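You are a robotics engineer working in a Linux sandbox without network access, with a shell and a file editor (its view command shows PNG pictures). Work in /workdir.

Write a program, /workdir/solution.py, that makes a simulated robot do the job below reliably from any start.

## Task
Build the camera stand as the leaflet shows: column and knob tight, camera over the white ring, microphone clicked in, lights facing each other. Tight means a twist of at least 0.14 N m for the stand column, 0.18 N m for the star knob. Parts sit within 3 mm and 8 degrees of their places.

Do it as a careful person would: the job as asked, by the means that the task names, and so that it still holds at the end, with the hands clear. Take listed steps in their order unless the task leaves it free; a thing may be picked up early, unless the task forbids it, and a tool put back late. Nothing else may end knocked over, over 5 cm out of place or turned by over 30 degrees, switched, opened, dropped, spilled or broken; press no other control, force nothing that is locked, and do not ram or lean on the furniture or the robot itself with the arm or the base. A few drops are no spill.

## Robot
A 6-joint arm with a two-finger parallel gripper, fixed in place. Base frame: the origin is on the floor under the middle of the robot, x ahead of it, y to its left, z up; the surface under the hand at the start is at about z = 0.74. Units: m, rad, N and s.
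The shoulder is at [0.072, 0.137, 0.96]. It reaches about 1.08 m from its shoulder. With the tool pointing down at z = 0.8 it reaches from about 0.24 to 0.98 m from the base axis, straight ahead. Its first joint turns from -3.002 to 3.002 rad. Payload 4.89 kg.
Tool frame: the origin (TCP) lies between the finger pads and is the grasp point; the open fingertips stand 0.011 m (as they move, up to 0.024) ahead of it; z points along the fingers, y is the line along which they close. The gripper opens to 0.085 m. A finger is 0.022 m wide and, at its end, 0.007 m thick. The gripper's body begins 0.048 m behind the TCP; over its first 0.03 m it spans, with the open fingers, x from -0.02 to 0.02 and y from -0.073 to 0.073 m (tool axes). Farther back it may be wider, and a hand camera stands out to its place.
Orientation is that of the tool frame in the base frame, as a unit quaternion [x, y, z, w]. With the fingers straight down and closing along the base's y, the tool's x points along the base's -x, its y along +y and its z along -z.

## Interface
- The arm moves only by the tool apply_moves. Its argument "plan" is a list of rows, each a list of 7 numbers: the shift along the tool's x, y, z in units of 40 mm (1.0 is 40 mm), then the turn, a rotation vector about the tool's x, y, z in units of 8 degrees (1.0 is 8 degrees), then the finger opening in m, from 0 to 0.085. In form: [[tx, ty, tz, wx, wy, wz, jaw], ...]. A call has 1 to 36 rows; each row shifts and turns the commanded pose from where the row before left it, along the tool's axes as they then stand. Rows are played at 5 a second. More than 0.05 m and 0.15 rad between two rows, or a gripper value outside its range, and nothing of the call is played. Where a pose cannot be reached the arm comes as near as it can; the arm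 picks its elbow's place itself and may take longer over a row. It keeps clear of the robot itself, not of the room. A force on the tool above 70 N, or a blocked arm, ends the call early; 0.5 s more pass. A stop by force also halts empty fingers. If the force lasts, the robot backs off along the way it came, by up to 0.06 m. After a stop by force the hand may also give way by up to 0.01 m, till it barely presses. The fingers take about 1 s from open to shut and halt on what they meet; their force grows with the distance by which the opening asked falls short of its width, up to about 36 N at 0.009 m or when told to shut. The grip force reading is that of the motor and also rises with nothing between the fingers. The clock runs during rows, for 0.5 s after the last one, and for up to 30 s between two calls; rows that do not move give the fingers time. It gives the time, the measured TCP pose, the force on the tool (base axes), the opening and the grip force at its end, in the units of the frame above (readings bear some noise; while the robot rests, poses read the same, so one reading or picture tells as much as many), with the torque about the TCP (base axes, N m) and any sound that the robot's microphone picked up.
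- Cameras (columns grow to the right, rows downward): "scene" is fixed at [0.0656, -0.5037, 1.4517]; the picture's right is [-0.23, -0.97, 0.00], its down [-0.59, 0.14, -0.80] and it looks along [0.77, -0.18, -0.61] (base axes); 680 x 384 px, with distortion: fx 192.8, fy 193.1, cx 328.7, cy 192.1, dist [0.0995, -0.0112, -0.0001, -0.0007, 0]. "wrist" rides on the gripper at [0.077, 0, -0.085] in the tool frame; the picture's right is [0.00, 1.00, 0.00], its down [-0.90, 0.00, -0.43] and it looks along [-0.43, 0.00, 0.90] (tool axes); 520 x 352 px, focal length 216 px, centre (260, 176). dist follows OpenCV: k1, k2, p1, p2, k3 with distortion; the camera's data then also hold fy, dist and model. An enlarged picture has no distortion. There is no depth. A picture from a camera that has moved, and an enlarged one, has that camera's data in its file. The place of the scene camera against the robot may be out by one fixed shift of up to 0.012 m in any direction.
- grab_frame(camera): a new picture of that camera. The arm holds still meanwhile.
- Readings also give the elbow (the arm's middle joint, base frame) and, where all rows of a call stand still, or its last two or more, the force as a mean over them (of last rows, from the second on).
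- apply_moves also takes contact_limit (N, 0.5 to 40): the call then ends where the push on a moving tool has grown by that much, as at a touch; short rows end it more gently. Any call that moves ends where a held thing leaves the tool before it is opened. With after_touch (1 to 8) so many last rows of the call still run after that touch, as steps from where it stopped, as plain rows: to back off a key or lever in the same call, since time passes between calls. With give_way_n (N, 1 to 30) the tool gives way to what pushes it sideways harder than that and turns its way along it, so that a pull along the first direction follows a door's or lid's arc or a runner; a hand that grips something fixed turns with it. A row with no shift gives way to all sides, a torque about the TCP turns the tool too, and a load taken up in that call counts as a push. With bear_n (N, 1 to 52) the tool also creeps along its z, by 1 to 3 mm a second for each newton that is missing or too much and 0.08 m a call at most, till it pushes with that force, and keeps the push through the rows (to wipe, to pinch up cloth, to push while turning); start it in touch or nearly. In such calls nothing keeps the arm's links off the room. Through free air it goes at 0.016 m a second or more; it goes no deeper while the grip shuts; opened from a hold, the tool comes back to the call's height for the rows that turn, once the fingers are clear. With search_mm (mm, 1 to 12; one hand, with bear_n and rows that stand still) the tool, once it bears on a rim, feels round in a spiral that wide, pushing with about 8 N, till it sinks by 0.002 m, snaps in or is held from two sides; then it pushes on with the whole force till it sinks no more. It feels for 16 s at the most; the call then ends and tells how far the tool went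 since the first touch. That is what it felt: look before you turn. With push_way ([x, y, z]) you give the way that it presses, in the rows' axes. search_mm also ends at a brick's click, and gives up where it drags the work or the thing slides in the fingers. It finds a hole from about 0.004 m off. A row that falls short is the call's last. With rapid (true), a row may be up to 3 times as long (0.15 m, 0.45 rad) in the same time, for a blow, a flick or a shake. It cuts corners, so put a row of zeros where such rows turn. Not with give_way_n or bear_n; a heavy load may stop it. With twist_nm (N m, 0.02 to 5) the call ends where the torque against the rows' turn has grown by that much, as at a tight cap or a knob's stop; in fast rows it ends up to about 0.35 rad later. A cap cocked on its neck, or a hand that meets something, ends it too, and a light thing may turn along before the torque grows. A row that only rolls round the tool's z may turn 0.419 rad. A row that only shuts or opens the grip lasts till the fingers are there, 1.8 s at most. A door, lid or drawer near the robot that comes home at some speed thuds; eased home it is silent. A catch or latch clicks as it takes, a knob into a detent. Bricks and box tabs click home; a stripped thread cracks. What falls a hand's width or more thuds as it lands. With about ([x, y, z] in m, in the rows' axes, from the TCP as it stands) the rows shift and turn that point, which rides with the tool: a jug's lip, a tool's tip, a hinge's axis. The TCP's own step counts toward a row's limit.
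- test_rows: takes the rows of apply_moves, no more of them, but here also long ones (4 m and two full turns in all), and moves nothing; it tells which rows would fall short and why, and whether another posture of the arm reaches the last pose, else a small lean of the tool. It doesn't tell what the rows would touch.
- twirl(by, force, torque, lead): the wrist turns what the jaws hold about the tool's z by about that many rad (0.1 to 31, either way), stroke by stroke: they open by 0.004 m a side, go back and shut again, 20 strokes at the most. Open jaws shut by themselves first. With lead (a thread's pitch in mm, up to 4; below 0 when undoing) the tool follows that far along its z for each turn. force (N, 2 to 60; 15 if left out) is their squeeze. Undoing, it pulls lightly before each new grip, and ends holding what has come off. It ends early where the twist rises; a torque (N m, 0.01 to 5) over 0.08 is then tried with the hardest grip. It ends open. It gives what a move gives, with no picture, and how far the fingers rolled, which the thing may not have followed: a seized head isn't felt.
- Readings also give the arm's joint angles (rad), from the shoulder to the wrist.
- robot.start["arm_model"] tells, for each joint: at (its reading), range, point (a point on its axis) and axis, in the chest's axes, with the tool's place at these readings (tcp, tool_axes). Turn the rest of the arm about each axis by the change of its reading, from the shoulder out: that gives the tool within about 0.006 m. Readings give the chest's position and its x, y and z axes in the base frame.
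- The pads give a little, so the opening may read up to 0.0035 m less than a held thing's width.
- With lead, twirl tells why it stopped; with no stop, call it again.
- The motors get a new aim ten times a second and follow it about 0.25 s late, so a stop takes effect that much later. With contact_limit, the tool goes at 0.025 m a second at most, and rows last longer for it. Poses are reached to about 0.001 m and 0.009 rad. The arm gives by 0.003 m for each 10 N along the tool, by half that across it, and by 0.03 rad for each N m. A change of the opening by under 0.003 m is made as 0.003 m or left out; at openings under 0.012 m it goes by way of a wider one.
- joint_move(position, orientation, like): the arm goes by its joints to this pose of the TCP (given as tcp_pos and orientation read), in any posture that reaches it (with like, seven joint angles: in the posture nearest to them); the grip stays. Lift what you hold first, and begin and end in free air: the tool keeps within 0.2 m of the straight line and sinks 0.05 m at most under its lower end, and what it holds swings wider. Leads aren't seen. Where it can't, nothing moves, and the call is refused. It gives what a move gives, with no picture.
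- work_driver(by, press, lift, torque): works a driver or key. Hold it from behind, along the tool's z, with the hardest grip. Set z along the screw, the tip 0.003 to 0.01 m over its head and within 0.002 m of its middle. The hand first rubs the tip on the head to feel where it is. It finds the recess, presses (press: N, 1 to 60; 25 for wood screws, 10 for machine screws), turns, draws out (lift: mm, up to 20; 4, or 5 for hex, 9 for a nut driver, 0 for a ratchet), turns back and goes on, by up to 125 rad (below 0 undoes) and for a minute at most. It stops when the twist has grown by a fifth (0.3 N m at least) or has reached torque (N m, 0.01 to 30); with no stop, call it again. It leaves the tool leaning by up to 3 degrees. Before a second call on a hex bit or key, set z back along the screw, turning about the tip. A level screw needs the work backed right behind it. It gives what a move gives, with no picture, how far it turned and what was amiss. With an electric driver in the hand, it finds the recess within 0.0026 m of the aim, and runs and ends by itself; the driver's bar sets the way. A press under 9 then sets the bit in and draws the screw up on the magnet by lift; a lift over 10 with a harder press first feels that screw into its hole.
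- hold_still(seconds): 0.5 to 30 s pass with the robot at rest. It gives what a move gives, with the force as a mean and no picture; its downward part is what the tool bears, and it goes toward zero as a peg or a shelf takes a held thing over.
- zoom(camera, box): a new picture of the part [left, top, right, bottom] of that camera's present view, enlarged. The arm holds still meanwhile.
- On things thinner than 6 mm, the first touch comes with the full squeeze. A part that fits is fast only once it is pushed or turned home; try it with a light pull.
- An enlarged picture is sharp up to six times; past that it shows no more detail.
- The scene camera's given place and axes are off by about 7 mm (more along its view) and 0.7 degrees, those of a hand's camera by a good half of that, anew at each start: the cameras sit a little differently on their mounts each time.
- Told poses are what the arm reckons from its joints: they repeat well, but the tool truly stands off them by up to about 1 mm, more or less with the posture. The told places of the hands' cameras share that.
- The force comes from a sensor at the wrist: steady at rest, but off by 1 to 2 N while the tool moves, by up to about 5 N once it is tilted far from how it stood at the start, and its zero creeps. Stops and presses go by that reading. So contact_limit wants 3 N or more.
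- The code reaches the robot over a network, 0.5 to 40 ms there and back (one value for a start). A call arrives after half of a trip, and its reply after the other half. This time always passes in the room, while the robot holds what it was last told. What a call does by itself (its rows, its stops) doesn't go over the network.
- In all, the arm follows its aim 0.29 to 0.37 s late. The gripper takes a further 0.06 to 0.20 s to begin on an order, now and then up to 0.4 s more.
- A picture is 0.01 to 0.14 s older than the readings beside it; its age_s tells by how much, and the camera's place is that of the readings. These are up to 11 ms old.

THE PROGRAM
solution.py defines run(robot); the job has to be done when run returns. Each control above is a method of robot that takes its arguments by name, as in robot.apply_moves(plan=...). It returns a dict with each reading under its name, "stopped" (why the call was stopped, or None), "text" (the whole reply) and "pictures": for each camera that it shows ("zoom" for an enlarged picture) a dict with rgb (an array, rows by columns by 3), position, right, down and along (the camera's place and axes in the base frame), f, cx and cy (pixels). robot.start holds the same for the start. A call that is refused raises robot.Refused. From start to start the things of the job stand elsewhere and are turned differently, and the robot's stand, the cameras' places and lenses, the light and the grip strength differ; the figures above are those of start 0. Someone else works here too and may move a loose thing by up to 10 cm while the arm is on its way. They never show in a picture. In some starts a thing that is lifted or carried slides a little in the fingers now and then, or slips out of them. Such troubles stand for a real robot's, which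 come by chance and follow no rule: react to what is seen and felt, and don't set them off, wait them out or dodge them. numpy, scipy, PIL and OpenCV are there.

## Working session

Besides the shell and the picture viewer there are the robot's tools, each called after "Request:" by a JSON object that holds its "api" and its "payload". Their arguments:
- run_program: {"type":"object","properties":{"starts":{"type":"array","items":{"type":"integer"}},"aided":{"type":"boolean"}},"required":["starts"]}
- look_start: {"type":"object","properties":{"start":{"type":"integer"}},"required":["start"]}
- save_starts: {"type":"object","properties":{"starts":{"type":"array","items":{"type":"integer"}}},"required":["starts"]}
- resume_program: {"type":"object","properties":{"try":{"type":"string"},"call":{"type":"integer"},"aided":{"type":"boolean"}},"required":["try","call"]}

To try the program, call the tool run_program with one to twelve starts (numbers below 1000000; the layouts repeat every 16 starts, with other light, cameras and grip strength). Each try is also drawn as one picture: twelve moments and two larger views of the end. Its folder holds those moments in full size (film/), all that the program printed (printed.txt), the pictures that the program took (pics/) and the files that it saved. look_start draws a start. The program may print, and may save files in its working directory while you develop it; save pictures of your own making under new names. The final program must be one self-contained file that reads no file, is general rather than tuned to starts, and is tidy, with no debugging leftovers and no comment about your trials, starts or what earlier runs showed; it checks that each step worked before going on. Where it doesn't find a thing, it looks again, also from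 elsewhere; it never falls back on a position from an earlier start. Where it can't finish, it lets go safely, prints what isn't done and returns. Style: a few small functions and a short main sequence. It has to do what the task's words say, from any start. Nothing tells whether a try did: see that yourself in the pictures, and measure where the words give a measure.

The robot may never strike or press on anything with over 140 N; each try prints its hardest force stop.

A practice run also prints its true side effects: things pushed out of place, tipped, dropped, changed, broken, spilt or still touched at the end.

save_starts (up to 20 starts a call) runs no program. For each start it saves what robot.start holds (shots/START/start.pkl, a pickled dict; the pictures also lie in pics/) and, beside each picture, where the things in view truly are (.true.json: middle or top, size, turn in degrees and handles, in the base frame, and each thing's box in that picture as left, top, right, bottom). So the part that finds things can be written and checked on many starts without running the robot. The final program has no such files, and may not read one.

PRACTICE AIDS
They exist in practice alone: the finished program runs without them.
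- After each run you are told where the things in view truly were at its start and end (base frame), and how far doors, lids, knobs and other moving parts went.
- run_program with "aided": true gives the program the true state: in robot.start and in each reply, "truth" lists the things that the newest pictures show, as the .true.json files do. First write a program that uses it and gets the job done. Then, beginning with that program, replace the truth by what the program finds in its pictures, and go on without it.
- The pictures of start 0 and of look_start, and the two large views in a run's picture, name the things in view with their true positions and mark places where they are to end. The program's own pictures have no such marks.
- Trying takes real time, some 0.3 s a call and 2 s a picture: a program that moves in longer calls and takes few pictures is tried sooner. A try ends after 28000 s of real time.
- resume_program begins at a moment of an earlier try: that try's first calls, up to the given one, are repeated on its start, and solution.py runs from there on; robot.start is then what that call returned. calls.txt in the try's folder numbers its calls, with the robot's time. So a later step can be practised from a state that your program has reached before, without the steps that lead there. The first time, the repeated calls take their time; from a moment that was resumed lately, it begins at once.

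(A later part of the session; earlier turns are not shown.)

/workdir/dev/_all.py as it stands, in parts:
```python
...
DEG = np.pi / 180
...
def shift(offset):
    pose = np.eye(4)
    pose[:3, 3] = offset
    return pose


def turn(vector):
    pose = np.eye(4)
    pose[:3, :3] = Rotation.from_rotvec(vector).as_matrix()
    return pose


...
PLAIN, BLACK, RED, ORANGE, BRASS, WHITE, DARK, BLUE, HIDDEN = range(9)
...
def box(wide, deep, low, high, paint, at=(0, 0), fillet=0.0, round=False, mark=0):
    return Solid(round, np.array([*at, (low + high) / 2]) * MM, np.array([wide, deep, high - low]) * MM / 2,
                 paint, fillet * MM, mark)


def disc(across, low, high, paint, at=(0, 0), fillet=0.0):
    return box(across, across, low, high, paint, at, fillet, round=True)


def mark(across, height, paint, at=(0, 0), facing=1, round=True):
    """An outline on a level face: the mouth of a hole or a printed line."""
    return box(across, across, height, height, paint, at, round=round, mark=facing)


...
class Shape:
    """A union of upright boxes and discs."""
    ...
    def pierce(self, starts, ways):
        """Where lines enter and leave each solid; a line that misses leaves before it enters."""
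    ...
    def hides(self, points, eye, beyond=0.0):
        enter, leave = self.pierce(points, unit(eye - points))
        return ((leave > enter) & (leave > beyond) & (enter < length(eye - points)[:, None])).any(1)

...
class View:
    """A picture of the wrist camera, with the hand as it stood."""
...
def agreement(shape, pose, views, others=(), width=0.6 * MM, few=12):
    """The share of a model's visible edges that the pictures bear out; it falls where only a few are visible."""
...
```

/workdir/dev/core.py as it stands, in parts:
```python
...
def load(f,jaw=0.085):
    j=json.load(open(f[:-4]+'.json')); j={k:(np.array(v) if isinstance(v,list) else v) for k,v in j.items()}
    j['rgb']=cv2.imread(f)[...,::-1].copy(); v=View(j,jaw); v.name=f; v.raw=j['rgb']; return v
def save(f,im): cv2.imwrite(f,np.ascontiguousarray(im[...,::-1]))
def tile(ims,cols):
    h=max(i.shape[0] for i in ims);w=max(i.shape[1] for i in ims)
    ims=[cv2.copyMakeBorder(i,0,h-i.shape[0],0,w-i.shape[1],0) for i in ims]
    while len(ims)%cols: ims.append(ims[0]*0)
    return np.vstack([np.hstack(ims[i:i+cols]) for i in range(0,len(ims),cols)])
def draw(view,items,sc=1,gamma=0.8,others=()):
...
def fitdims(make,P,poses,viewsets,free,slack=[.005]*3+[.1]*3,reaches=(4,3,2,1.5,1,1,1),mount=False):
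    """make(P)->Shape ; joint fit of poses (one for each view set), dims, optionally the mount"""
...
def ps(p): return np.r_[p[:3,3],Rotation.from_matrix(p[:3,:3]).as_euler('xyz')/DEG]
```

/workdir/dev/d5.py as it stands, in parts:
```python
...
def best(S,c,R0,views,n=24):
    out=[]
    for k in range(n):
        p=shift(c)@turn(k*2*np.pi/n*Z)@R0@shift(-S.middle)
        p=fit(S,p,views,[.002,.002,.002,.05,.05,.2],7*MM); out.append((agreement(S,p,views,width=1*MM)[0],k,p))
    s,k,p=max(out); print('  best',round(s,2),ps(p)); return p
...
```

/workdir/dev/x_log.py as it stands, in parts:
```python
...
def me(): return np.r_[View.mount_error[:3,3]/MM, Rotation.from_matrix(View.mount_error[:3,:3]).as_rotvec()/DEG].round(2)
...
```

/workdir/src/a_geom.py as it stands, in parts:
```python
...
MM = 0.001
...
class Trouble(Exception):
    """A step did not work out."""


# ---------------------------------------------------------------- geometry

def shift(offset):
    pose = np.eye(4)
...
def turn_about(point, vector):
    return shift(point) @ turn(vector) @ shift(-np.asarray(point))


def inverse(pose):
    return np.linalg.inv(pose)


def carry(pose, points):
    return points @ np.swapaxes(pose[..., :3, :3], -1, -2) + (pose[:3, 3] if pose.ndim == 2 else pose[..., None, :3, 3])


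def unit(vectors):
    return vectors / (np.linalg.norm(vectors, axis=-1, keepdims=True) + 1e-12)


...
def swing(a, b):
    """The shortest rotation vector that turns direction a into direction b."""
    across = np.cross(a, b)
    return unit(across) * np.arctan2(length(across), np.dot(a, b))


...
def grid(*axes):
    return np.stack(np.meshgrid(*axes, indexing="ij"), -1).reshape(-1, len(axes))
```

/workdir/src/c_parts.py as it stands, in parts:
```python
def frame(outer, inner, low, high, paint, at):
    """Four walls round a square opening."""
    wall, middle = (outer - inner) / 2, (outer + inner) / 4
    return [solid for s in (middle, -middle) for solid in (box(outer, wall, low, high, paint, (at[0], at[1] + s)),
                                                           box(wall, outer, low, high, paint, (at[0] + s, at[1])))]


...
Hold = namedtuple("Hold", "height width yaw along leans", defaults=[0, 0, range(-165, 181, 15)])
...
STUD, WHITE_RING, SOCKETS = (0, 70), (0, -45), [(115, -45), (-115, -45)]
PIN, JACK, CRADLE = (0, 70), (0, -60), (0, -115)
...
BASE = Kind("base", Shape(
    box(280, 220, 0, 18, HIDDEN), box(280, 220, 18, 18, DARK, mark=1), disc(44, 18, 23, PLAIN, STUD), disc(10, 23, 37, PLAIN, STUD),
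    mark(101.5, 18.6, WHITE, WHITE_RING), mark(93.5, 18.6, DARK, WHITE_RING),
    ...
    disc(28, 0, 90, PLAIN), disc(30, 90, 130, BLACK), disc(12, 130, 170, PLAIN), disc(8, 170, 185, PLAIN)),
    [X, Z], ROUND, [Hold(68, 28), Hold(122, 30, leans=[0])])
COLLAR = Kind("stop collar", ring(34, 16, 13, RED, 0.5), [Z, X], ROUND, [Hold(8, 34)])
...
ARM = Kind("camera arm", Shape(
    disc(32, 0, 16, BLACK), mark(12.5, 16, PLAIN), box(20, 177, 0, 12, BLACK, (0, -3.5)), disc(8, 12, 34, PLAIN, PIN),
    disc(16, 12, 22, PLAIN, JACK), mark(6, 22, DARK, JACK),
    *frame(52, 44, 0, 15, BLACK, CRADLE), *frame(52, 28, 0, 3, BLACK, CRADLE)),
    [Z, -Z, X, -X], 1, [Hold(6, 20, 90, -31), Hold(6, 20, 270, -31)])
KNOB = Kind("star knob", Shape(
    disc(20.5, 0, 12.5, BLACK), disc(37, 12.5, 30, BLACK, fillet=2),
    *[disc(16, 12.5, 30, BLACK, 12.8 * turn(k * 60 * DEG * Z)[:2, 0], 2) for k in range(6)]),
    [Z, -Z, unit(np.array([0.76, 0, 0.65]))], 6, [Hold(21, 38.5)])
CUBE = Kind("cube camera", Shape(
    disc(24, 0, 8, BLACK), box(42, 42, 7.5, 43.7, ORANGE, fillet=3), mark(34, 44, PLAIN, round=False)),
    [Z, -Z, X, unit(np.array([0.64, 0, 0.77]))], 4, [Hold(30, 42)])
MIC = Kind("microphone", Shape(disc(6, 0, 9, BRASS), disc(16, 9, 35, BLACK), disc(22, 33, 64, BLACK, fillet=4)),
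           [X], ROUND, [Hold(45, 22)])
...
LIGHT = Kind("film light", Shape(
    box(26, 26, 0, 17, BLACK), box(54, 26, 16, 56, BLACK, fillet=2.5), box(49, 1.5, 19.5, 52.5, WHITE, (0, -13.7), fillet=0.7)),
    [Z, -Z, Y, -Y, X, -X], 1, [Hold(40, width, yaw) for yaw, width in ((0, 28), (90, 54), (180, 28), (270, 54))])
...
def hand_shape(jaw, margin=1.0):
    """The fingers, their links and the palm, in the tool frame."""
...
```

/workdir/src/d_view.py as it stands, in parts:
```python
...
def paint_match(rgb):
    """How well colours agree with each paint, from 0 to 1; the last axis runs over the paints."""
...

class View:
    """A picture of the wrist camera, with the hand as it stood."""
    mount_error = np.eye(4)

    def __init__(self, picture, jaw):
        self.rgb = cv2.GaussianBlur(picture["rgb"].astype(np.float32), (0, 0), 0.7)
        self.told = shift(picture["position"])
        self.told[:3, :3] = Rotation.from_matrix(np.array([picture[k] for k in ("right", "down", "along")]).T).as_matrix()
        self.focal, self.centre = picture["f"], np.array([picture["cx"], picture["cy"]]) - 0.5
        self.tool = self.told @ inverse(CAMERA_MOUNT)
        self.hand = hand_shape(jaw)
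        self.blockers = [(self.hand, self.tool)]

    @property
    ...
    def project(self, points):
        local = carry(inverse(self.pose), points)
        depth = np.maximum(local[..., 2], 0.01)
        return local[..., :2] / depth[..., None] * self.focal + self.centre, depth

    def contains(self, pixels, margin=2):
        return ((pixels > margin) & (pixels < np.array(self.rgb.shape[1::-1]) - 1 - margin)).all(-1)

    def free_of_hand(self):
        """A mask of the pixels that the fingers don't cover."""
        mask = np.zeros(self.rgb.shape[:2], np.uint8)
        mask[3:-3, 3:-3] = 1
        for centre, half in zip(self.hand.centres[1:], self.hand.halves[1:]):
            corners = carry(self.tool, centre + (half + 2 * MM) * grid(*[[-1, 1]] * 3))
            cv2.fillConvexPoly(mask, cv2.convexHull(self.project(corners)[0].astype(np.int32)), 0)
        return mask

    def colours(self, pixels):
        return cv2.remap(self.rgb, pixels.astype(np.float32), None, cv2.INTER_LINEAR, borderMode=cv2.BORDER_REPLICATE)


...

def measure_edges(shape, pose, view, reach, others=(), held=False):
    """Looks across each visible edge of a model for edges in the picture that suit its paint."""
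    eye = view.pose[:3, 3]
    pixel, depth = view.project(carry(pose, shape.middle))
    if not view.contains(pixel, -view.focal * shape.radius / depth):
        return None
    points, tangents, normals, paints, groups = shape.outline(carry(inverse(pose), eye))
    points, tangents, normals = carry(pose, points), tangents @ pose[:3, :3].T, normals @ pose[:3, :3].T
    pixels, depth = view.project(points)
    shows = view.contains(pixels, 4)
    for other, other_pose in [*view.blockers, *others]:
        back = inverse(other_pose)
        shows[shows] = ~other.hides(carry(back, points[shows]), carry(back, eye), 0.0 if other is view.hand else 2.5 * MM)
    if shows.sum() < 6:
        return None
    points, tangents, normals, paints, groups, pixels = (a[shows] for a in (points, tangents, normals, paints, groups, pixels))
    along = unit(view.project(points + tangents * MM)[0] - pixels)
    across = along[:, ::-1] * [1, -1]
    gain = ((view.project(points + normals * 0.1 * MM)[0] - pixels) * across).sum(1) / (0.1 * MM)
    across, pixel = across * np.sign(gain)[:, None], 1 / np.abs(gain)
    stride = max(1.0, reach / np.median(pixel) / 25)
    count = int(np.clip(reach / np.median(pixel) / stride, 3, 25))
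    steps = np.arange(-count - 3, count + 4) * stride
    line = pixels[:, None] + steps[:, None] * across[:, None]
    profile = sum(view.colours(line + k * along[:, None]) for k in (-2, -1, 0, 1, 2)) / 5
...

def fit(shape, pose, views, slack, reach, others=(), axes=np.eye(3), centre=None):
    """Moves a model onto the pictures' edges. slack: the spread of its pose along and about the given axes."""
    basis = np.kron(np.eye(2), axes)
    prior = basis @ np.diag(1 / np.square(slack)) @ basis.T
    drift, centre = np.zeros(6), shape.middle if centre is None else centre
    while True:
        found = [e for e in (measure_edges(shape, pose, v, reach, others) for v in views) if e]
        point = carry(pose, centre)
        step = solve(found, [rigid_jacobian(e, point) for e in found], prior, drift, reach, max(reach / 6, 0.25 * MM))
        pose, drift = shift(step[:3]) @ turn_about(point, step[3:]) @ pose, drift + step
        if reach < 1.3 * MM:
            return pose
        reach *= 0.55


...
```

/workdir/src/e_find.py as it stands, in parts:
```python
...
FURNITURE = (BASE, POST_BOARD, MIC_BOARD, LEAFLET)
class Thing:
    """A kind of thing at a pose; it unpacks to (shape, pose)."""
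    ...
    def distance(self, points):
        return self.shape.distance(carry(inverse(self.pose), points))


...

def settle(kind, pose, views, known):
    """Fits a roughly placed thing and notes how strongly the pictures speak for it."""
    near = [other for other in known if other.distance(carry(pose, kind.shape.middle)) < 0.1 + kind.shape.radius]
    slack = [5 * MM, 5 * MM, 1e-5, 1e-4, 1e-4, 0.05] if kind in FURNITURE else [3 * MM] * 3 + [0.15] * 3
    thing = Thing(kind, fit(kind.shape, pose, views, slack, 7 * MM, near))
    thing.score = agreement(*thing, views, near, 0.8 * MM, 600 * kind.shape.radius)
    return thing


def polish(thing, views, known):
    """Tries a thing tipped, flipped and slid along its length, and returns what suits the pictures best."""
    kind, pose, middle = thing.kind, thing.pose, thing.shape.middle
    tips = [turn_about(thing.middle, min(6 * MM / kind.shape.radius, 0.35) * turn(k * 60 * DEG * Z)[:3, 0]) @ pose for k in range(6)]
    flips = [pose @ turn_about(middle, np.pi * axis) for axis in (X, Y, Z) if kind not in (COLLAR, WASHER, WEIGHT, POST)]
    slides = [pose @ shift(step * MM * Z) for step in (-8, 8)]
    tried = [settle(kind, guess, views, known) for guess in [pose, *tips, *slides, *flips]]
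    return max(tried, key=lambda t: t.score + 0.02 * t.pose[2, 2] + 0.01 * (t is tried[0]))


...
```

```bash
cd /workdir; cat runs/017*/log.txt | cut -c1-250
```

```text
[2 780s] 2 [-0.2 -0.3  2.2] [-1.31 -1.17 -0.41] [] ["joints allow a turn about the tool's z of"]
[3 781s] 2 [0.1 0.  4. ] [-1.4  -1.33 -0.56] [] ["joints allow a turn about the tool's z of"]
[4 782s] -2 [-0.1 -0.2  1.9] [-1.37 -1.32 -0.15] [] ["joints allow a turn about the tool's z of"]
[5 784s] -2 [-0.1 -0.1 -0.1] [-1.5 -1.4  0.5] [] ["joints allow a turn about the tool's z of"]
[6 785s] -2 [ 0.1 -0.2 -0.1] [-1.  -1.8  4.1] [] ["joints allow a turn about the tool's z of"]
[7 786s] -2 [ 0.   0.2 -0.2] [-1.2 -3.1  8.4] [] ["joints allow a turn about the tool's z of"]
[8 787s] -2 [-0.1  0.1 -0.2] [-2.  -1.8 12.4] [] ["joints allow a turn about the tool's z of"]
[9 788s] -2 [-0.3  0.2 -0.3] [-2.3 -1.4 16.4] [] ["joints allow a turn about the tool's z of"]
[10 790s] -2 [-0.6  0.5 -0.4] [-2.5 -1.  20.6] [] ["joints allow a turn about the tool's z of"]
[11 791s] -2 [-0.8  0.7 -0.5] [-2.1 -1.2 24.7] [] ["joints allow a turn about the tool's z of"]
[12 792s] 2 [-0.7  0.6 -0.5] [-1.2 -2.  21.1] [] ["joints allow a turn about the tool's z of"]
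[13 793s] 2 [-0.5  0.5 -0.4] [-1.2 -2.  16.7] [] ["joints allow a turn about the tool's z of"]
[14 795s] 2 [-0.3  0.3 -0.3] [-1.4 -1.9 12.5] [] ["joints allow a turn about the tool's z of"]
[15 796s] 2 [-0.1  0.1 -0.3] [-1.2 -1.9  8.8] [] ["joints allow a turn about the tool's z of"]
[16 797s] 2 [ 0.1  0.  -0.1] [-1.1 -2.   4.8] [] ["joints allow a turn about the tool's z of"]
[17 798s] 2 [0.2 0.  0. ] [-1.4 -1.6  0.8] [] ["joints allow a turn about the tool's z of"]
[18 800s] 2 [0.2 0.  1.8] [-1.5 -1.4 -0.4] [] ["joints allow a turn about the tool's z of"]
[19 801s] 2 [ 0.1 -0.1  3.8] [-1.45 -1.27 -0.65] [] ["joints allow a turn about the tool's z of"]
[20 802s] 2 [0.5 0.  6.1] [-1.37 -1.38 -0.8 ] [] ["joints allow a turn about the tool's z of"]
[21 803s] 2 [ 0.2 -0.1  7.9] [-1.42 -1.49 -0.86] [] ["joints allow a turn about the tool's z of"]
[23 803s] TRUTH camera arm [0.665, -0.19, 0.928] -88.0 0 [0.911, 0.945]
[23 803s] TRUTH stand column [0.692, -0.189, 0.857] -42.0 0 [0.765, 0.95]
[23 803s] TRUTH microphone [0.632, -0.19, 0.975] 167.0 5 [0.942, 1.008]
[23 803s] TRUTH camera arm [0.665, -0.19, 0.928] -88.0 0 [0.911, 0.945]
[23 803s] TRUTH stand column [0.692, -0.189, 0.857] -42.0 0 [0.765, 0.95]
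[23 803s] TRUTH microphone [0.632, -0.19, 0.975] 167.0 5 [0.942, 1.008]
```

Request:
{"api": "resume_program", "payload": {"try": "014_start18", "call": 277, "aided": true}}

```text
start 18: the program ran to its end; ended at 810 s after 23 calls; force stops 0; side effects: rig mic is still touched; picture: runs/018_start18/film.png
truly, at the start (base frame, m): camera stand base middle [0.622, -0.193, 0.76], turned -87.0 degrees; stop collar middle [0.589, 0.04, 0.756], turned 8.0 degrees; camera arm middle [0.665, -0.56, 0.765], turned -90.0 degrees; brass washer middle [0.688, 0.245, 0.751], turned 91.0 degrees; counterweight middle [0.632, -0.631, 0.756], turned 94.0 degrees; cube camera middle [0.703, -0.474, 0.77], turned 120.0 degrees; lamp post middle [0.778, 0.19, 0.798], turned -90.0 degrees; film light middle [0.676, 0.126, 0.776], turned 58.0 degrees; lamp post middle [0.778, 0.13, 0.798], turned -90.0 degrees; film light middle [0.71, 0.042, 0.776], turned 82.0 degrees; stand column middle [0.61, 0.098, 0.763], turned 117.0 degrees; star knob middle [0.563, -0.442, 0.763], turned 61.0 degrees; microphone middle [0.798, -0.506, 0.759], turned 33.0 degrees; cream parts board middle [0.663, -0.49, 0.75], turned -90.0 degrees
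truly, at the end (base frame, m): camera stand base middle [0.622, -0.193, 0.76], turned -87.0 degrees; stop collar middle [0.692, -0.189, 0.903], turned -62.0 degrees; camera arm middle [0.665, -0.191, 0.928], turned -87.0 degrees; brass washer middle [0.693, -0.189, 0.933], turned -25.0 degrees; counterweight middle [0.763, -0.186, 0.936], turned 165.0 degrees; cube camera middle [0.578, -0.194, 0.929], turned -177.0 degrees; lamp post middle [0.778, 0.19, 0.798], turned -90.0 degrees; film light middle [0.676, 0.126, 0.776], turned 58.0 degrees; lamp post middle [0.778, 0.13, 0.798], turned -90.0 degrees; film light middle [0.71, 0.042, 0.776], turned 82.0 degrees; stand column middle [0.692, -0.189, 0.857], turned -42.0 degrees; star knob middle [0.692, -0.189, 0.953], turned 27.0 degrees; microphone middle [0.633, -0.193, 0.967], turned 168.0 degrees; white parts board middle [0.663, 0.11, 0.754], turned -90.0 degrees; cream parts board middle [0.663, -0.49, 0.75], turned -90.0 degrees; camera stand leaflet middle [0.978, -0.393, 0.873], turned -87.0 degrees
```

```bash
cd /workdir; cat runs/018*/log.txt | cut -c1-250
```

```text
[2 787s] 2 [-0.2  0.2  1. ] [-1.26 -1.47 -0.12] [] ["joints allow a turn about the tool's z of"]
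[3 788s] 2 [-0.2 -0.1  3.2] [-1.2 -1.5 -0.4] [] ["joints allow a turn about the tool's z of"]
[4 789s] -2 [0.  0.1 1.1] [-1.28 -1.25 -0.32] [] ["joints allow a turn about the tool's z of"]
[5 790s] -2 [-0.3  0.3  0. ] [-1.28 -1.19  1.23] [] ["joints allow a turn about the tool's z of"]
[6 792s] -2 [-0.4  0.5 -0.2] [-1.4 -1.2  4.7] [] ["joints allow a turn about the tool's z of"]
[7 793s] -2 [-0.5  0.6 -0.4] [-1.8 -1.1  8.3] [] ["joints allow a turn about the tool's z of"]
[8 794s] -2 [-0.1  0.2 -0.6] [-2.4  0.4 12.7] [] ["joints allow a turn about the tool's z of"]
[9 795s] -2 [-0.6  0.8 -1.7] [-4.2  0.9 15.2] ['heard: snap'] ["joints allow a turn about the tool's z of", 'heard']
[10 796s] -2 [-0.7  1.1 -1.8] [-5.4  1.3 19.7] [] ["joints allow a turn about the tool's z of"]
[11 798s] -2 [-0.8  1.2 -2. ] [-5.2  1.  23.8] [] ["joints allow a turn about the tool's z of"]
[12 799s] 2 [-0.7  1.  -1.9] [-5.4  2.6 20.3] [] ["joints allow a turn about the tool's z of"]
[13 800s] 2 [-0.6  1.  -1.8] [-5.   0.7 15.9] [] ["joints allow a turn about the tool's z of"]
[14 801s] 2 [-0.7  1.  -1.8] [-2.3  1.2 11.3] [] ["joints allow a turn about the tool's z of"]
[15 802s] 2 [-0.6  0.9 -1.7] [-2.4  1.2  7.1] [] ["joints allow a turn about the tool's z of"]
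[16 804s] 2 [-0.5  0.9 -1.7] [-1.9  1.1  3. ] [] ["joints allow a turn about the tool's z of"]
[17 805s] 2 [-0.4  0.8 -1.6] [-1.6  1.4 -1.1] [] ["joints allow a turn about the tool's z of"]
[18 806s] 2 [-0.3  0.8 -1.4] [-1.4  1.6 -5.5] [] ["joints allow a turn about the tool's z of"]
[19 807s] 2 [-0.2  0.7 -1.3] [-1.4  1.7 -9.7] [] ["joints allow a turn about the tool's z of"]
[20 809s] 2 [-0.2  0.7 -1.2] [ -1.1   1.8 -13.8] [] ["joints allow a turn about the tool's z of"]
[21 810s] 2 [ 0.  -0.1  7.3] [-1.6 -1.4 -0.7] ['heard: pop'] ["joints allow a turn about the tool's z of", 'heard']
[23 810s] TRUTH camera arm [0.665, -0.191, 0.928] -87.0 0 [0.911, 0.945]
[23 810s] TRUTH stand column [0.692, -0.189, 0.857] -42.0 0 [0.765, 0.95]
[23 810s] TRUTH microphone [0.633, -0.193, 0.967] 168.0 1 [0.934, 0.999]
[23 810s] TRUTH camera arm [0.665, -0.191, 0.928] -87.0 0 [0.911, 0.945]
[23 810s] TRUTH stand column [0.692, -0.189, 0.857] -42.0 0 [0.765, 0.95]
[23 810s] TRUTH microphone [0.633, -0.193, 0.967] 168.0 1 [0.934, 0.999]
```

```bash
cd /workdir/dev; cat > f1.py <<'EOF'
from core import *
ST=pickle.load(open('/workdir/runs/014_start18/state_11.pkl','rb')); View.mount_error=ST['mount']
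P15=lambda *n:[load(f'/workdir/runs/015_start18/pics/{k}_zoom.png') for k in n]
P14=lambda *n,jaw=.085:[load(f'/workdir/runs/014_start18/pics/{k}_zoom.png',jaw) for k in n]
if __name__=='__main__':
    V=P15(431,433,435,437,441)+P14(382,384,387,389)
    mk=lambda p:Shape(box(p['fw'],p['fd'],0,p['b'],BLACK,(0,p['fy'])),box(p['w'],p['d'],p['b'],p['h'],BLACK,fillet=2.5),box(p['pw'],1.5,p['p0'],p['p1'],WHITE,(0,p['py']),fillet=.7),
        *[box(p['rw'],p['rh'],p['r0'],p['r1'],BLACK,(k*p['rp'],p['d']/2+p['rh']/2)) for k in range(-3,4)],spacing=1.2)
    P=dict(fw=26,fd=26,fy=0,b=16,w=54,d=26,h=56,pw=49,p0=19.5,p1=52.5,py=-13.7,rw=2,rh=1.5,r0=21,r1=51,rp=6)
    pose=[p for n,p in ST['lying'] if n=='film light'][0]; pose=shift([.676,.126,.748])@turn(np.arctan2(pose[1,0],pose[0,0])*Z)
    P,poses=fitdims(mk,P,[pose],[V],list(P),slack=[.005]*2+[.001]+[1e-4,1e-4,.1],reaches=(3,2,1.5,1,1,.7,.7,.7))
    print(ps(poses[0]),agreement(mk(P),poses[0],V))
    save('t.png',tile([draw(v,[(mk(P),poses[0])],1,.6) for v in V],3))
EOF
python3 f1.py
```

```text
{'fw': 26.09, 'fd': 26.1, 'fy': -0.05, 'b': 16.36, 'w': 53.61, 'd': 25.54, 'h': 55.81, 'pw': 47.32, 'p0': 20.36, 'p1': 53.0, 'py': -13.94, 'rw': 9.13, 'rh': 1.09, 'r0': 21.15, 'r1': 44.02, 'rp': 6.11}
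[ 0.6752  0.1254  0.7482  0.0001  0.0099 57.9553] 0.7888851451341599
```

View /workdir/dev/t.png

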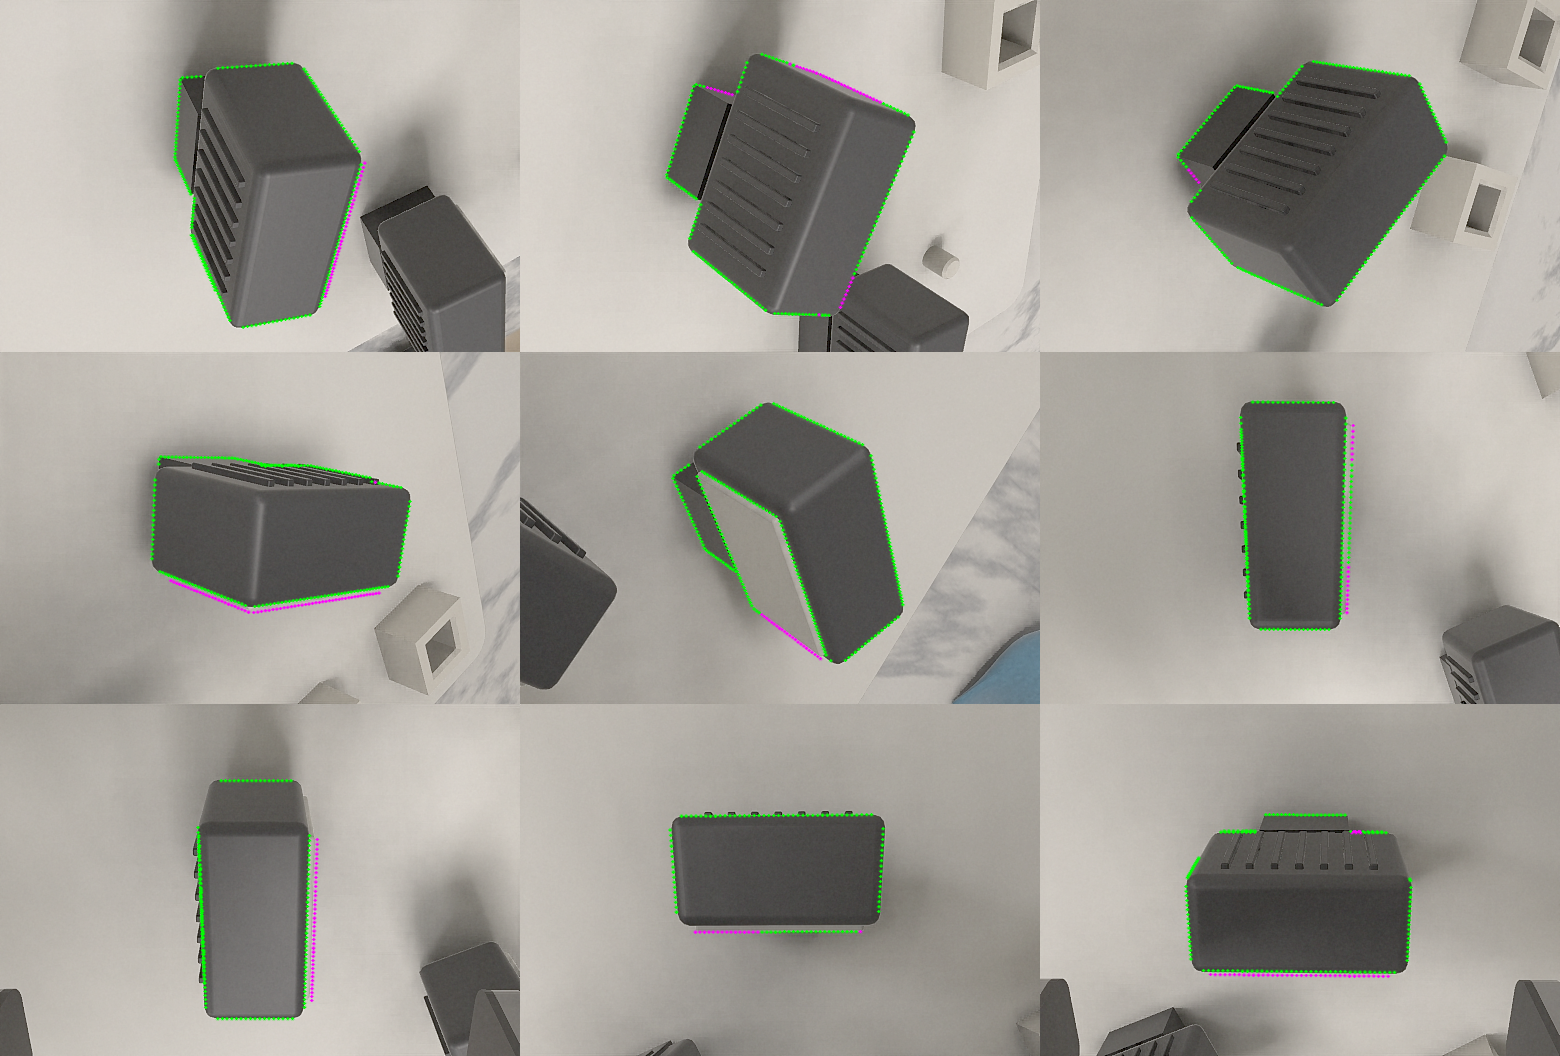

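```bash
cd /workdir/dev; cat > f2.py <<'EOF'
from f1 import *
V=P15(443,445,447,449,451,454,457,461,463,465,473,477)
def mk(p):
    C=(0,p['cy']); J=(0,p['jy']); W=(0,p['py'])
    return Shape(disc(p['hd'],0,p['hh'],BLACK),box(p['w'],p['e']+92,p['b'],p['t'],BLACK,(0,(p['e']-92)/2)),
       disc(p['jd'],p['t'],p['jh'],PLAIN,J),*frame(p['cw'],44,p['cb'],p['ch'],BLACK,C),
       disc(p['wd'],p['t'],p['wh'],PLAIN,W,fillet=.5),
       disc(p['bd'],p['hh'],p['bh'],BRASS,fillet=.5),disc(p['kd'],p['bh'],p['k0'],BLACK),disc(p['kc'],p['k0'],p['k1'],BLACK,fillet=2),
       *[disc(p['ld'],p['k0'],p['k1'],BLACK,p['lr']*turn((k*60+p['ph']*3)*DEG*Z)[:2,0],2) for k in range(6)],
       disc(p['rd'],p['r0'],0,RED,fillet=.5),disc(p['gd'],p['g0'],p['r0'],BLACK),disc(p['sd'],p['f1'],p['g0'],PLAIN),disc(p['fd'],-152.5,p['f1'],PLAIN),
       box(p['ud'],p['ud'],3.5,p['u1'],ORANGE,(p['ux'],p['uy']),fillet=3),
       disc(p['md'],p['jh'],p['m0'],BLACK,J),disc(p['mD'],p['m0'],p['m1'],BLACK,J,fillet=4),spacing=1.5)
P=dict(hd=32,hh=18,w=22,e=85,b=0,t=14,jd=16,jy=-60,jh=24,cy=-115,cw=52,cb=0,ch=16,py=70,wd=34,wh=36,bd=28,bh=27,kd=20.5,k0=39.5,k1=57,kc=37,ld=16,lr=13,ph=10,rd=34,r0=-16,gd=30,g0=-56,sd=28,f1=-146,fd=44,ud=42,u1=40,ux=0,uy=-115,md=16,m0=48,mD=22,m1=79)
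pose=shift([.6922,-.1893,.911])@turn(-88*DEG*Z)
P,poses=fitdims(mk,P,[pose],[V],list(P),slack=[.005]*2+[.00001]+[1e-3,1e-3,.1],reaches=(3,2,1.5,1,1,.7,.7,.7),mount=True)
print(ps(poses[0]),agreement(mk(P),poses[0],V),me()); View.mount_error=ST['mount'] if 0 else View.mount_error
save('t.png',tile([draw(v,[(mk(P),poses[0])],1,.6) for v in V],3))
View.mount_error=ST['mount']; print(me())
EOF
python3 f2.py
```

```text
{'hd': 33.29, 'hh': 17.52, 'w': 20.49, 'e': 86.03, 'b': -0.39, 't': 13.5, 'jd': 15.56, 'jy': -59.73, 'jh': 23.43, 'cy': -114.63, 'cw': 51.81, 'cb': -0.49, 'ch': 17.23, 'py': 70.43, 'wd': 33.72, 'wh': 35.46, 'bd': 27.47, 'bh': 26.33, 'kd': 20.84, 'k0': 39.28, 'k1': 55.89, 'kc': 37.3, 'ld': 16.39, 'lr': 12.56, 'ph': 8.19, 'rd': 33.37, 'r0': -16.71, 'gd': 29.4, 'g0': -56.39, 'sd': 28.04, 'f1': -145.75, 'fd': 42.86, 'ud': 42.05, 'u1': 39.33, 'ux': -0.6, 'uy': -113.92, 'md': 15.53, 'm0': 46.27, 'mD': 21.7, 'm1': 77.86}
[  0.6924  -0.1895   0.911   -0.024    0.0949 -87.8267] 0.8062085161000919 [ 4.8832 -0.1621 -9.4818  0.1765 -0.3001 -0.1211]
[  5.0466   0.4311 -10.281    0.2418  -0.4241  -0.0656]
```

View /workdir/dev/t.png

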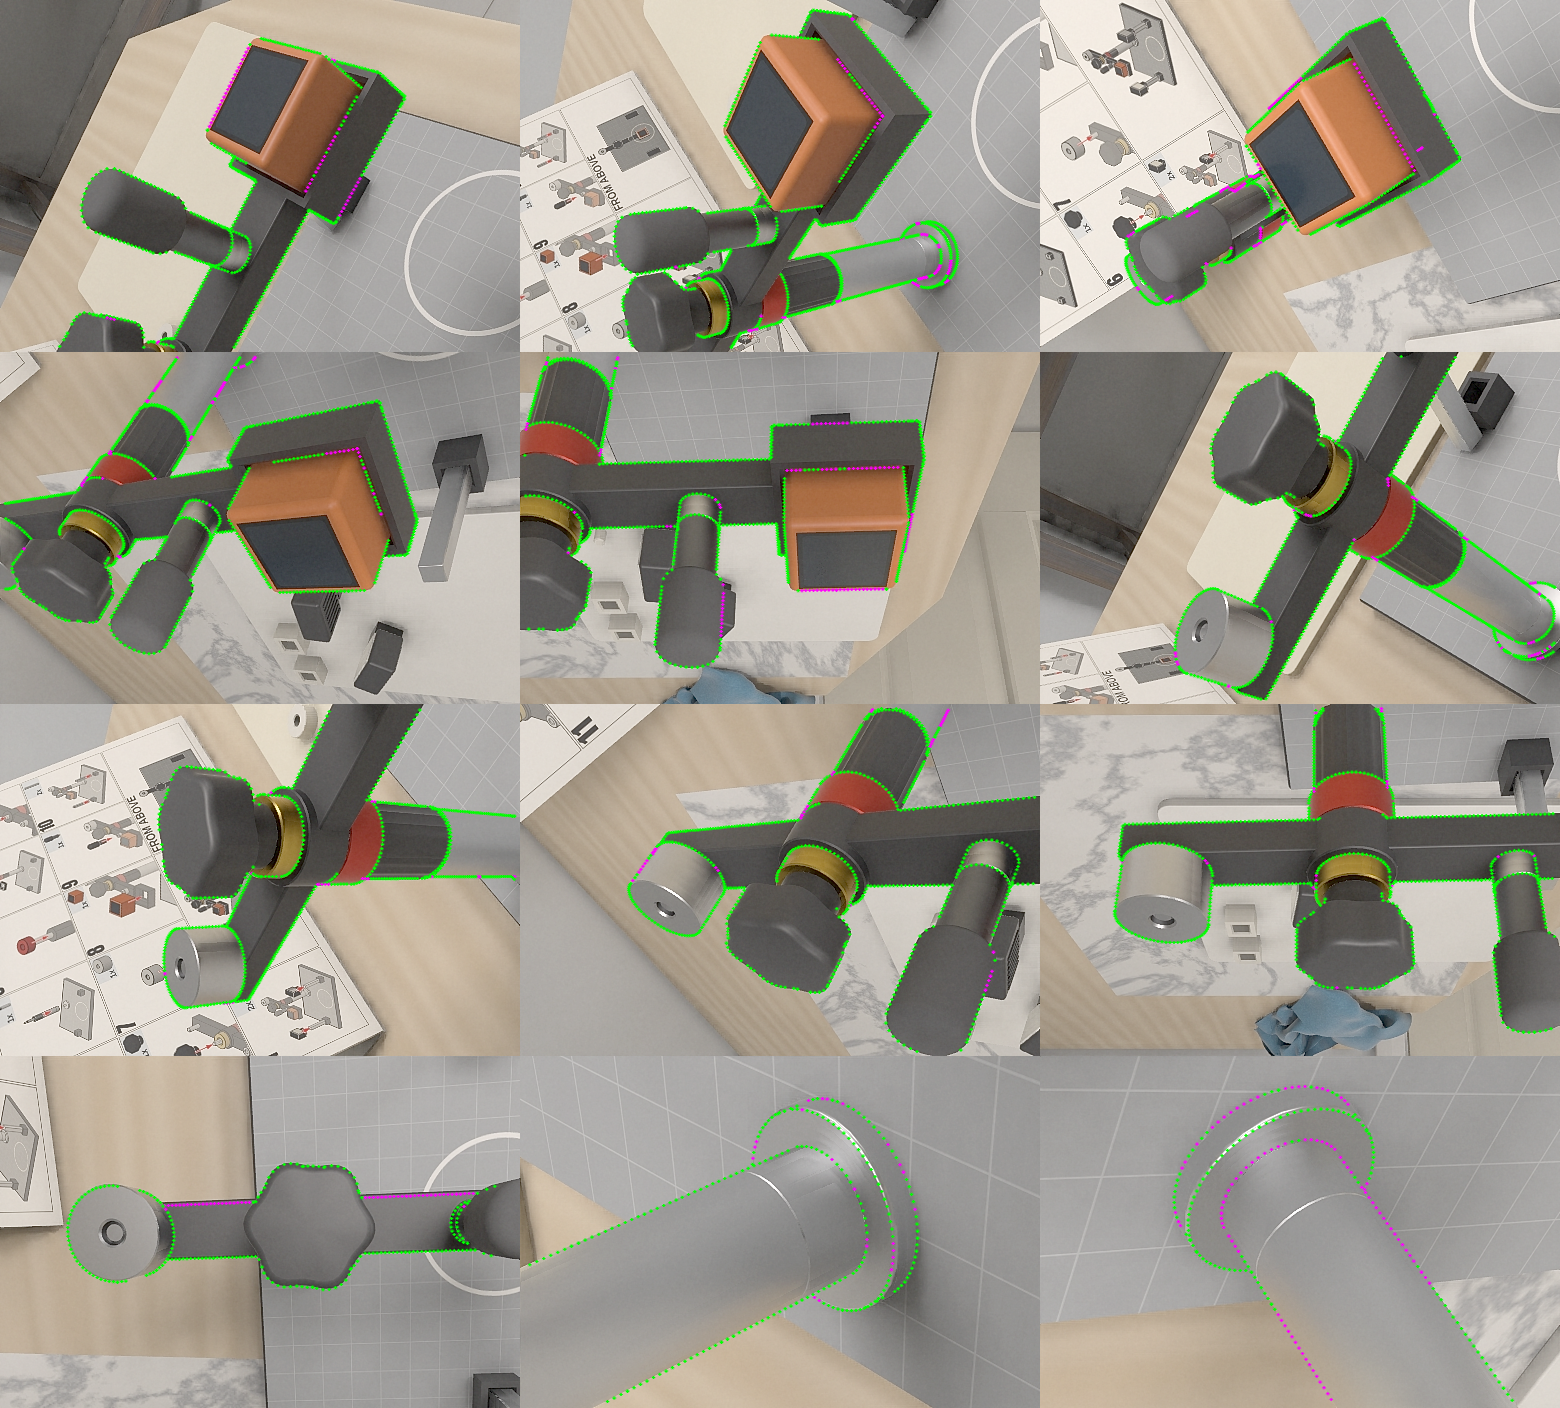

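```bash
cd /workdir; python3 - <<'EOF'
import re
def sub(f,a,b,c=1):
    s=open(f).read(); assert a in s,(f,a); open(f,'w').write(s.replace(a,b,c))
f='src/a_geom.py'
sub(f,'''    """A step did not work out."""
''','''    """A step did not work out."""


class Lost(Trouble):
    """A thing is not where it was thought to be."""
''')
f='src/c_parts.py'
sub(f,"disc(44, 18, 23, PLAIN, STUD), disc(10, 23, 37, PLAIN, STUD)","disc(44, 18, 25, PLAIN, STUD), disc(10, 25, 37, PLAIN, STUD)")
sub(f,"[Hold(68, 28), Hold(122, 30, leans=[0])]","[Hold(68, 28), Hold(122, 30, leans=[0])]")
sub(f,'''    disc(32, 0, 16, BLACK), mark(12.5, 16, PLAIN), box(20, 177, 0, 12, BLACK, (0, -3.5)), disc(8, 12, 34, PLAIN, PIN),
    disc(16, 12, 22, PLAIN, JACK), mark(6, 22, DARK, JACK),
    *frame(52, 44, 0, 15, BLACK, CRADLE), *frame(52, 28, 0, 3, BLACK, CRADLE)),
    [Z, -Z, X, -X], 1, [Hold(6, 20, 90, -31), Hold(6, 20, 270, -31)])''',
'''    disc(34, 0, 18, BLACK), box(22, 178, 0, 14, BLACK, (0, -3), 0.5), disc(8, 14, 34, PLAIN, PIN),
    disc(16, 14, 24, PLAIN, JACK), mark(7, 24, DARK, JACK),
    *frame(52, 45, 0, 18, BLACK, CRADLE), *frame(52, 28, 0, 4, BLACK, CRADLE)),
    [Z, -Z, X, -X], 1, [Hold(7, 22, 90, -33), Hold(7, 22, 270, -33)])''')
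sub(f,'''    disc(20.5, 0, 12.5, BLACK), disc(37, 12.5, 30, BLACK, fillet=2),
    *[disc(16, 12.5, 30, BLACK, 12.8 * turn(k * 60 * DEG * Z)[:2, 0], 2) for k in range(6)]),
    [Z, -Z, unit(np.array([0.76, 0, 0.65]))], 6, [Hold(21, 38.5)])''',
'''    disc(21, 0, 13, BLACK), disc(37.5, 13, 30, BLACK, fillet=2.5),
    *[disc(16.5, 13, 30, BLACK, 12.7 * turn(k * 60 * DEG * Z)[:2, 0], 2.5) for k in range(6)]),
    [Z, -Z, unit(np.array([0.76, 0, 0.65]))], 6, [Hold(21, 42), Hold(21, 42, 30)])''')
sub(f,"box(42, 42, 7.5, 43.7, ORANGE, fillet=3), mark(34, 44, PLAIN, round=False))","box(42, 42, 8, 43.7, ORANGE, fillet=3), box(34, 34, 43.7, 44, BLACK))")
sub(f,"disc(16, 9, 35, BLACK), disc(22, 33, 64, BLACK, fillet=4)","disc(16, 9, 33, BLACK), disc(22, 32, 64, BLACK, fillet=4)")
sub(f,"box(49, 1.5, 19.5, 52.5, WHITE, (0, -13.7), fillet=0.7)","box(48, 1.5, 19.5, 52.5, WHITE, (0, -13.7), fillet=0.7)")

f='src/d_view.py'
sub(f,'''class View:
    """A picture''','''def unhidden(points, eye, things, beyond=0.0):
    """Which points the eye sees past these (shape, pose) pairs."""
    shows = np.ones(len(points), bool)
    for shape, pose in things:
        back = inverse(pose)
        shows[shows] = ~shape.hides(carry(back, points[shows]), carry(back, eye), beyond)
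    return shows


class View:
    """A picture''')
sub(f,'''        self.hand = hand_shape(jaw)
        self.blockers = [(self.hand, self.tool)]
''','''        self.hand, self.held = hand_shape(jaw), []
''')
sub(f,'''    def free_of_hand(self):''','''    def sees(self, points, others):
        eye = self.pose[:3, 3]
        return (self.contains(self.project(points)[0], 4) & unhidden(points, eye, [(self.hand, self.tool), *self.held]) &
                unhidden(points, eye, others, 2.5 * MM))

    def free_of_hand(self):''')
sub(f,"def measure_edges(shape, pose, view, reach, others=(), held=False):","def measure_edges(shape, pose, view, reach, others=()):")
sub(f,'''    pixels, depth = view.project(points)
    shows = view.contains(pixels, 4)
    for other, other_pose in [*view.blockers, *others]:
        back = inverse(other_pose)
        shows[shows] = ~other.hides(carry(back, points[shows]), carry(back, eye), 0.0 if other is view.hand else 2.5 * MM)
    if shows.sum() < 6:
        return None
    points, tangents, normals, paints, groups, pixels = (a[shows] for a in (points, tangents, normals, paints, groups, pixels))
''','''    shows = view.sees(points, others)
    if shows.sum() < 6:
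        return None
    points, tangents, normals, paints, groups = (a[shows] for a in (points, tangents, normals, paints, groups))
    pixels = view.project(points)[0]
''')
sub(f,'''def fit(shape, pose, views''','''def colour_agreement(shape, pose, views, others=()):
    """How well the colours inside a model's outline suit its paints, the worst paint counting most."""
    inner = (shape.centres[:, None] + shape.halves[:, None] * grid(*[[-0.6, 0, 0.6]] * 3)).reshape(-1, 3)
    totals = np.ones((2, HIDDEN + 1))
    for view in views:
        eye = carry(inverse(pose), view.pose[:3, 3])
        enter, leave = shape.pierce(eye + 0 * inner, unit(inner - eye))
        enter[leave < enter] = 9
        points, paints = carry(pose, eye + unit(inner - eye) * enter.min(1)[:, None]), shape.paints[enter.argmin(1)]
        shows = view.sees(points, others) & (paints != HIDDEN)
        match = paint_match(view.colours(view.project(points)[0][None])[0])[shows, paints[shows]]
        totals += [np.bincount(paints[shows], weights, HIDDEN + 1) for weights in (match, None)]
    return (totals[0] / totals[1]).min()


def fit(shape, pose, views''')

f='src/e_find.py'
sub(f,'''def settle(kind, pose, views, known):
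    """Fits a roughly placed thing and notes how strongly the pictures speak for it."""
    near = [other for other in known if other.distance(carry(pose, kind.shape.middle)) < 0.1 + kind.shape.radius]
    slack = [5 * MM, 5 * MM, 1e-5, 1e-4, 1e-4, 0.05] if kind in FURNITURE else [3 * MM] * 3 + [0.15] * 3
    thing = Thing(kind, fit(kind.shape, pose, views, slack, 7 * MM, near))
    thing.score = agreement(*thing, views, near, 0.8 * MM, 600 * kind.shape.radius)
    return thing
''','''def settle(kind, pose, views, known, tilt=0.15):
    """Fits a roughly placed thing and notes how strongly the pictures speak for it."""
    near = [other for other in known if other.distance(carry(pose, kind.shape.middle)) < 0.1 + kind.shape.radius]
    slack = [5 * MM, 5 * MM, 1e-5, 1e-4, 1e-4, 0.05] if kind in FURNITURE else [3 * MM] * 3 + [tilt, tilt, 0.15]
    thing = Thing(kind, fit(kind.shape, pose, views, slack, 7 * MM, near))
    thing.score = agreement(*thing, views, near, 0.8 * MM, 600 * kind.shape.radius) * (0.6 + 0.4 * colour_agreement(*thing, views, near))
    return thing


def levelled(thing):
    """The thing's pose, tipped onto the nearest of its sides."""
    up = thing.pose[2, :3]
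    sides = [Z, -Z, unit(up * [1, 1, 0])] if thing.kind.spins > 4 else [X, Y, Z, -X, -Y, -Z]
    return turn_about(thing.middle, swing(thing.pose[:3, :3] @ max(sides, key=up.dot), Z)) @ thing.pose
''')
sub(f,'''    return max(tried, key=lambda t: t.score + 0.02 * t.pose[2, 2] + 0.01 * (t is tried[0]))
''','''    best = max(tried, key=lambda t: t.score + 0.02 * t.pose[2, 2] + 0.01 * (t is tried[0]))
    level = max((settle(kind, levelled(t), views, known, 1e-4) for t in (best, thing)), key=lambda t: t.score)
    return level if level.score > best.score - 0.025 else best
''')
EOF
cd dev; (python3 d8.py 0 1 2 3 4 5 6 7 > o1 &  python3 d8.py 8 9 10 11 12 13 14 15 > o2; wait); cat o1 o2
```

```text
0 base 71/58, boar 67/49, boar 57/19, arm 73/57, colu 60/31, came 69/25, ligh 71/50, ligh 70/50, knob 75/24, micr 49/25, coll 73/22, wash 71/21, coun 65/46, post 70/39, post 65/39, leaf 17/17 ERR191, 
1 base 72/59, boar 77/51, boar 57/28, arm 83/69, colu 49/37 ERR13, came 39/17, ligh 74/39, ligh 70/31, knob 74/30, micr 60/12, coll 80/28, wash 61/16, coun 57/40, post 79/45, post 75/45, leaf 53/34, 
2 base 77/59, boar 75/53, boar 60/37, arm 84/68, colu 65/40, came 75/20, ligh 78/20, ligh 73/20, knob 85/25, micr 69/19, coll 80/41, wash 83/21, coun 64/47, post 77/49, post 75/49, leaf 56/46 ERR5, 
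3 base 69/57, boar 72/47, boar 56/23, arm 76/64, colu 58/38, came 63/19, ligh 69/20, ligh 58/21 ERR8, knob 73/30, micr 51/21, coll 75/22, wash 60/24, coun 63/57, post 79/38, post 74/42, leaf 49/38 ERR6, 
4 base 77/58, boar 70/50, boar 57/34, arm 80/66, colu 72/44, came 74/19, ligh 77/39, ligh 65/28, knob 78/28, micr 64/19, coll 78/28, wash 71/23, coun 71/39, post 76/36, post 67/36, leaf 20/20 ERR759, 
5 base 62/53, boar 66/40, boar 45/26, arm 70/60, colu 55/31, came 46/21, ligh 60/31, ligh 57/27, knob 60/18, micr 47/22, coll 62/23, wash 63/17, coun 60/40, post 66/49, post 62/49, leaf 57/39, 
6 base 66/52, boar 60/40, boar 45/33, arm 60/58, colu 57/40, came 59/23, ligh 56/32, ligh 55/32, knob 72/30 TILT12v0, micr 48/20, coll 63/24 ERR4, wash 70/22, coun 55/38, post 66/41, post 62/41, leaf 57/43, 
7 base 82/57, boar 72/50, boar 59/33, arm 85/70, colu 70/40, came 77/23, ligh 72/32, ligh 72/32, knob 73/28, micr 62/23, coll 77/24, wash 51/21, coun 49/49 ERR479 TILT12v0, post 81/39, post 77/42, leaf 29/29 ERR614, 
8 base 70/52, boar 67/48, boar 55/31, arm 80/67, colu 66/39, came 75/19, ligh 74/22, ligh 66/13, knob 73/0, micr 57/27, coll 75/23, wash 56/26, coun 64/41, post 69/36, post 60/36, leaf 14/14 ERR681, 
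9 base 82/62, boar 74/56, boar 60/39, arm 81/65, colu 60/29, came 75/23, ligh 66/29, ligh 60/33, knob 80/25, micr 70/21, coll 73/25, wash 68/22, coun 65/45, post 80/48, post 79/48, leaf 53/35, 
10 base 68/54, boar 69/52, boar 57/36, arm 70/67, colu 65/34, came 64/22, ligh 77/39, ligh 67/39, knob 64/0, micr 53/29, coll 65/35, wash 59/21, coun 67/52, post 69/35, post 64/37, leaf 15/15 ERR594, 
11 base 73/58, boar 72/54, boar 61/37, arm 82/65, colu 69/37, came 74/20, ligh 72/38, ligh 69/38, knob 80/28, micr 53/22, coll 77/25, wash 76/22, coun 71/46, post 74/35, post 72/38, leaf 17/17 ERR636, 
12 base 69/53, boar 62/46, boar 52/34, arm 74/60, colu 59/45, came 48/18, ligh 57/27, ligh 44/27, knob 68/32, micr 46/21, coll 67/36, wash 45/20, coun 48/42, post 72/43, post 69/43, leaf 52/41, 
13 base 74/58, boar 70/53, boar 65/39, arm 83/69, colu 72/44, came 57/19, ligh 72/55, ligh 71/46, knob 84/0, micr 63/27, coll 67/24, wash 76/20, coun 71/42, post 81/43, post 77/43, leaf 30/30 ERR487, 
14 base 76/61, boar 74/50, boar 58/26, arm 84/64, colu 63/33, came 80/22, ligh 70/49, ligh 68/31, knob 84/28, micr 62/16, coll 54/27, wash 74/23, coun 68/54, post 80/46, post 76/46, leaf 50/35, 
15 base 82/59, boar 71/53, boar 62/37, arm 85/69, colu 47/47 ERR35, came 59/20, ligh 78/18, ligh 75/25, knob 83/0, micr 67/18, coll 79/43, wash 64/23, coun 64/45, post 76/43, post 63/43, leaf 57/46, 
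```

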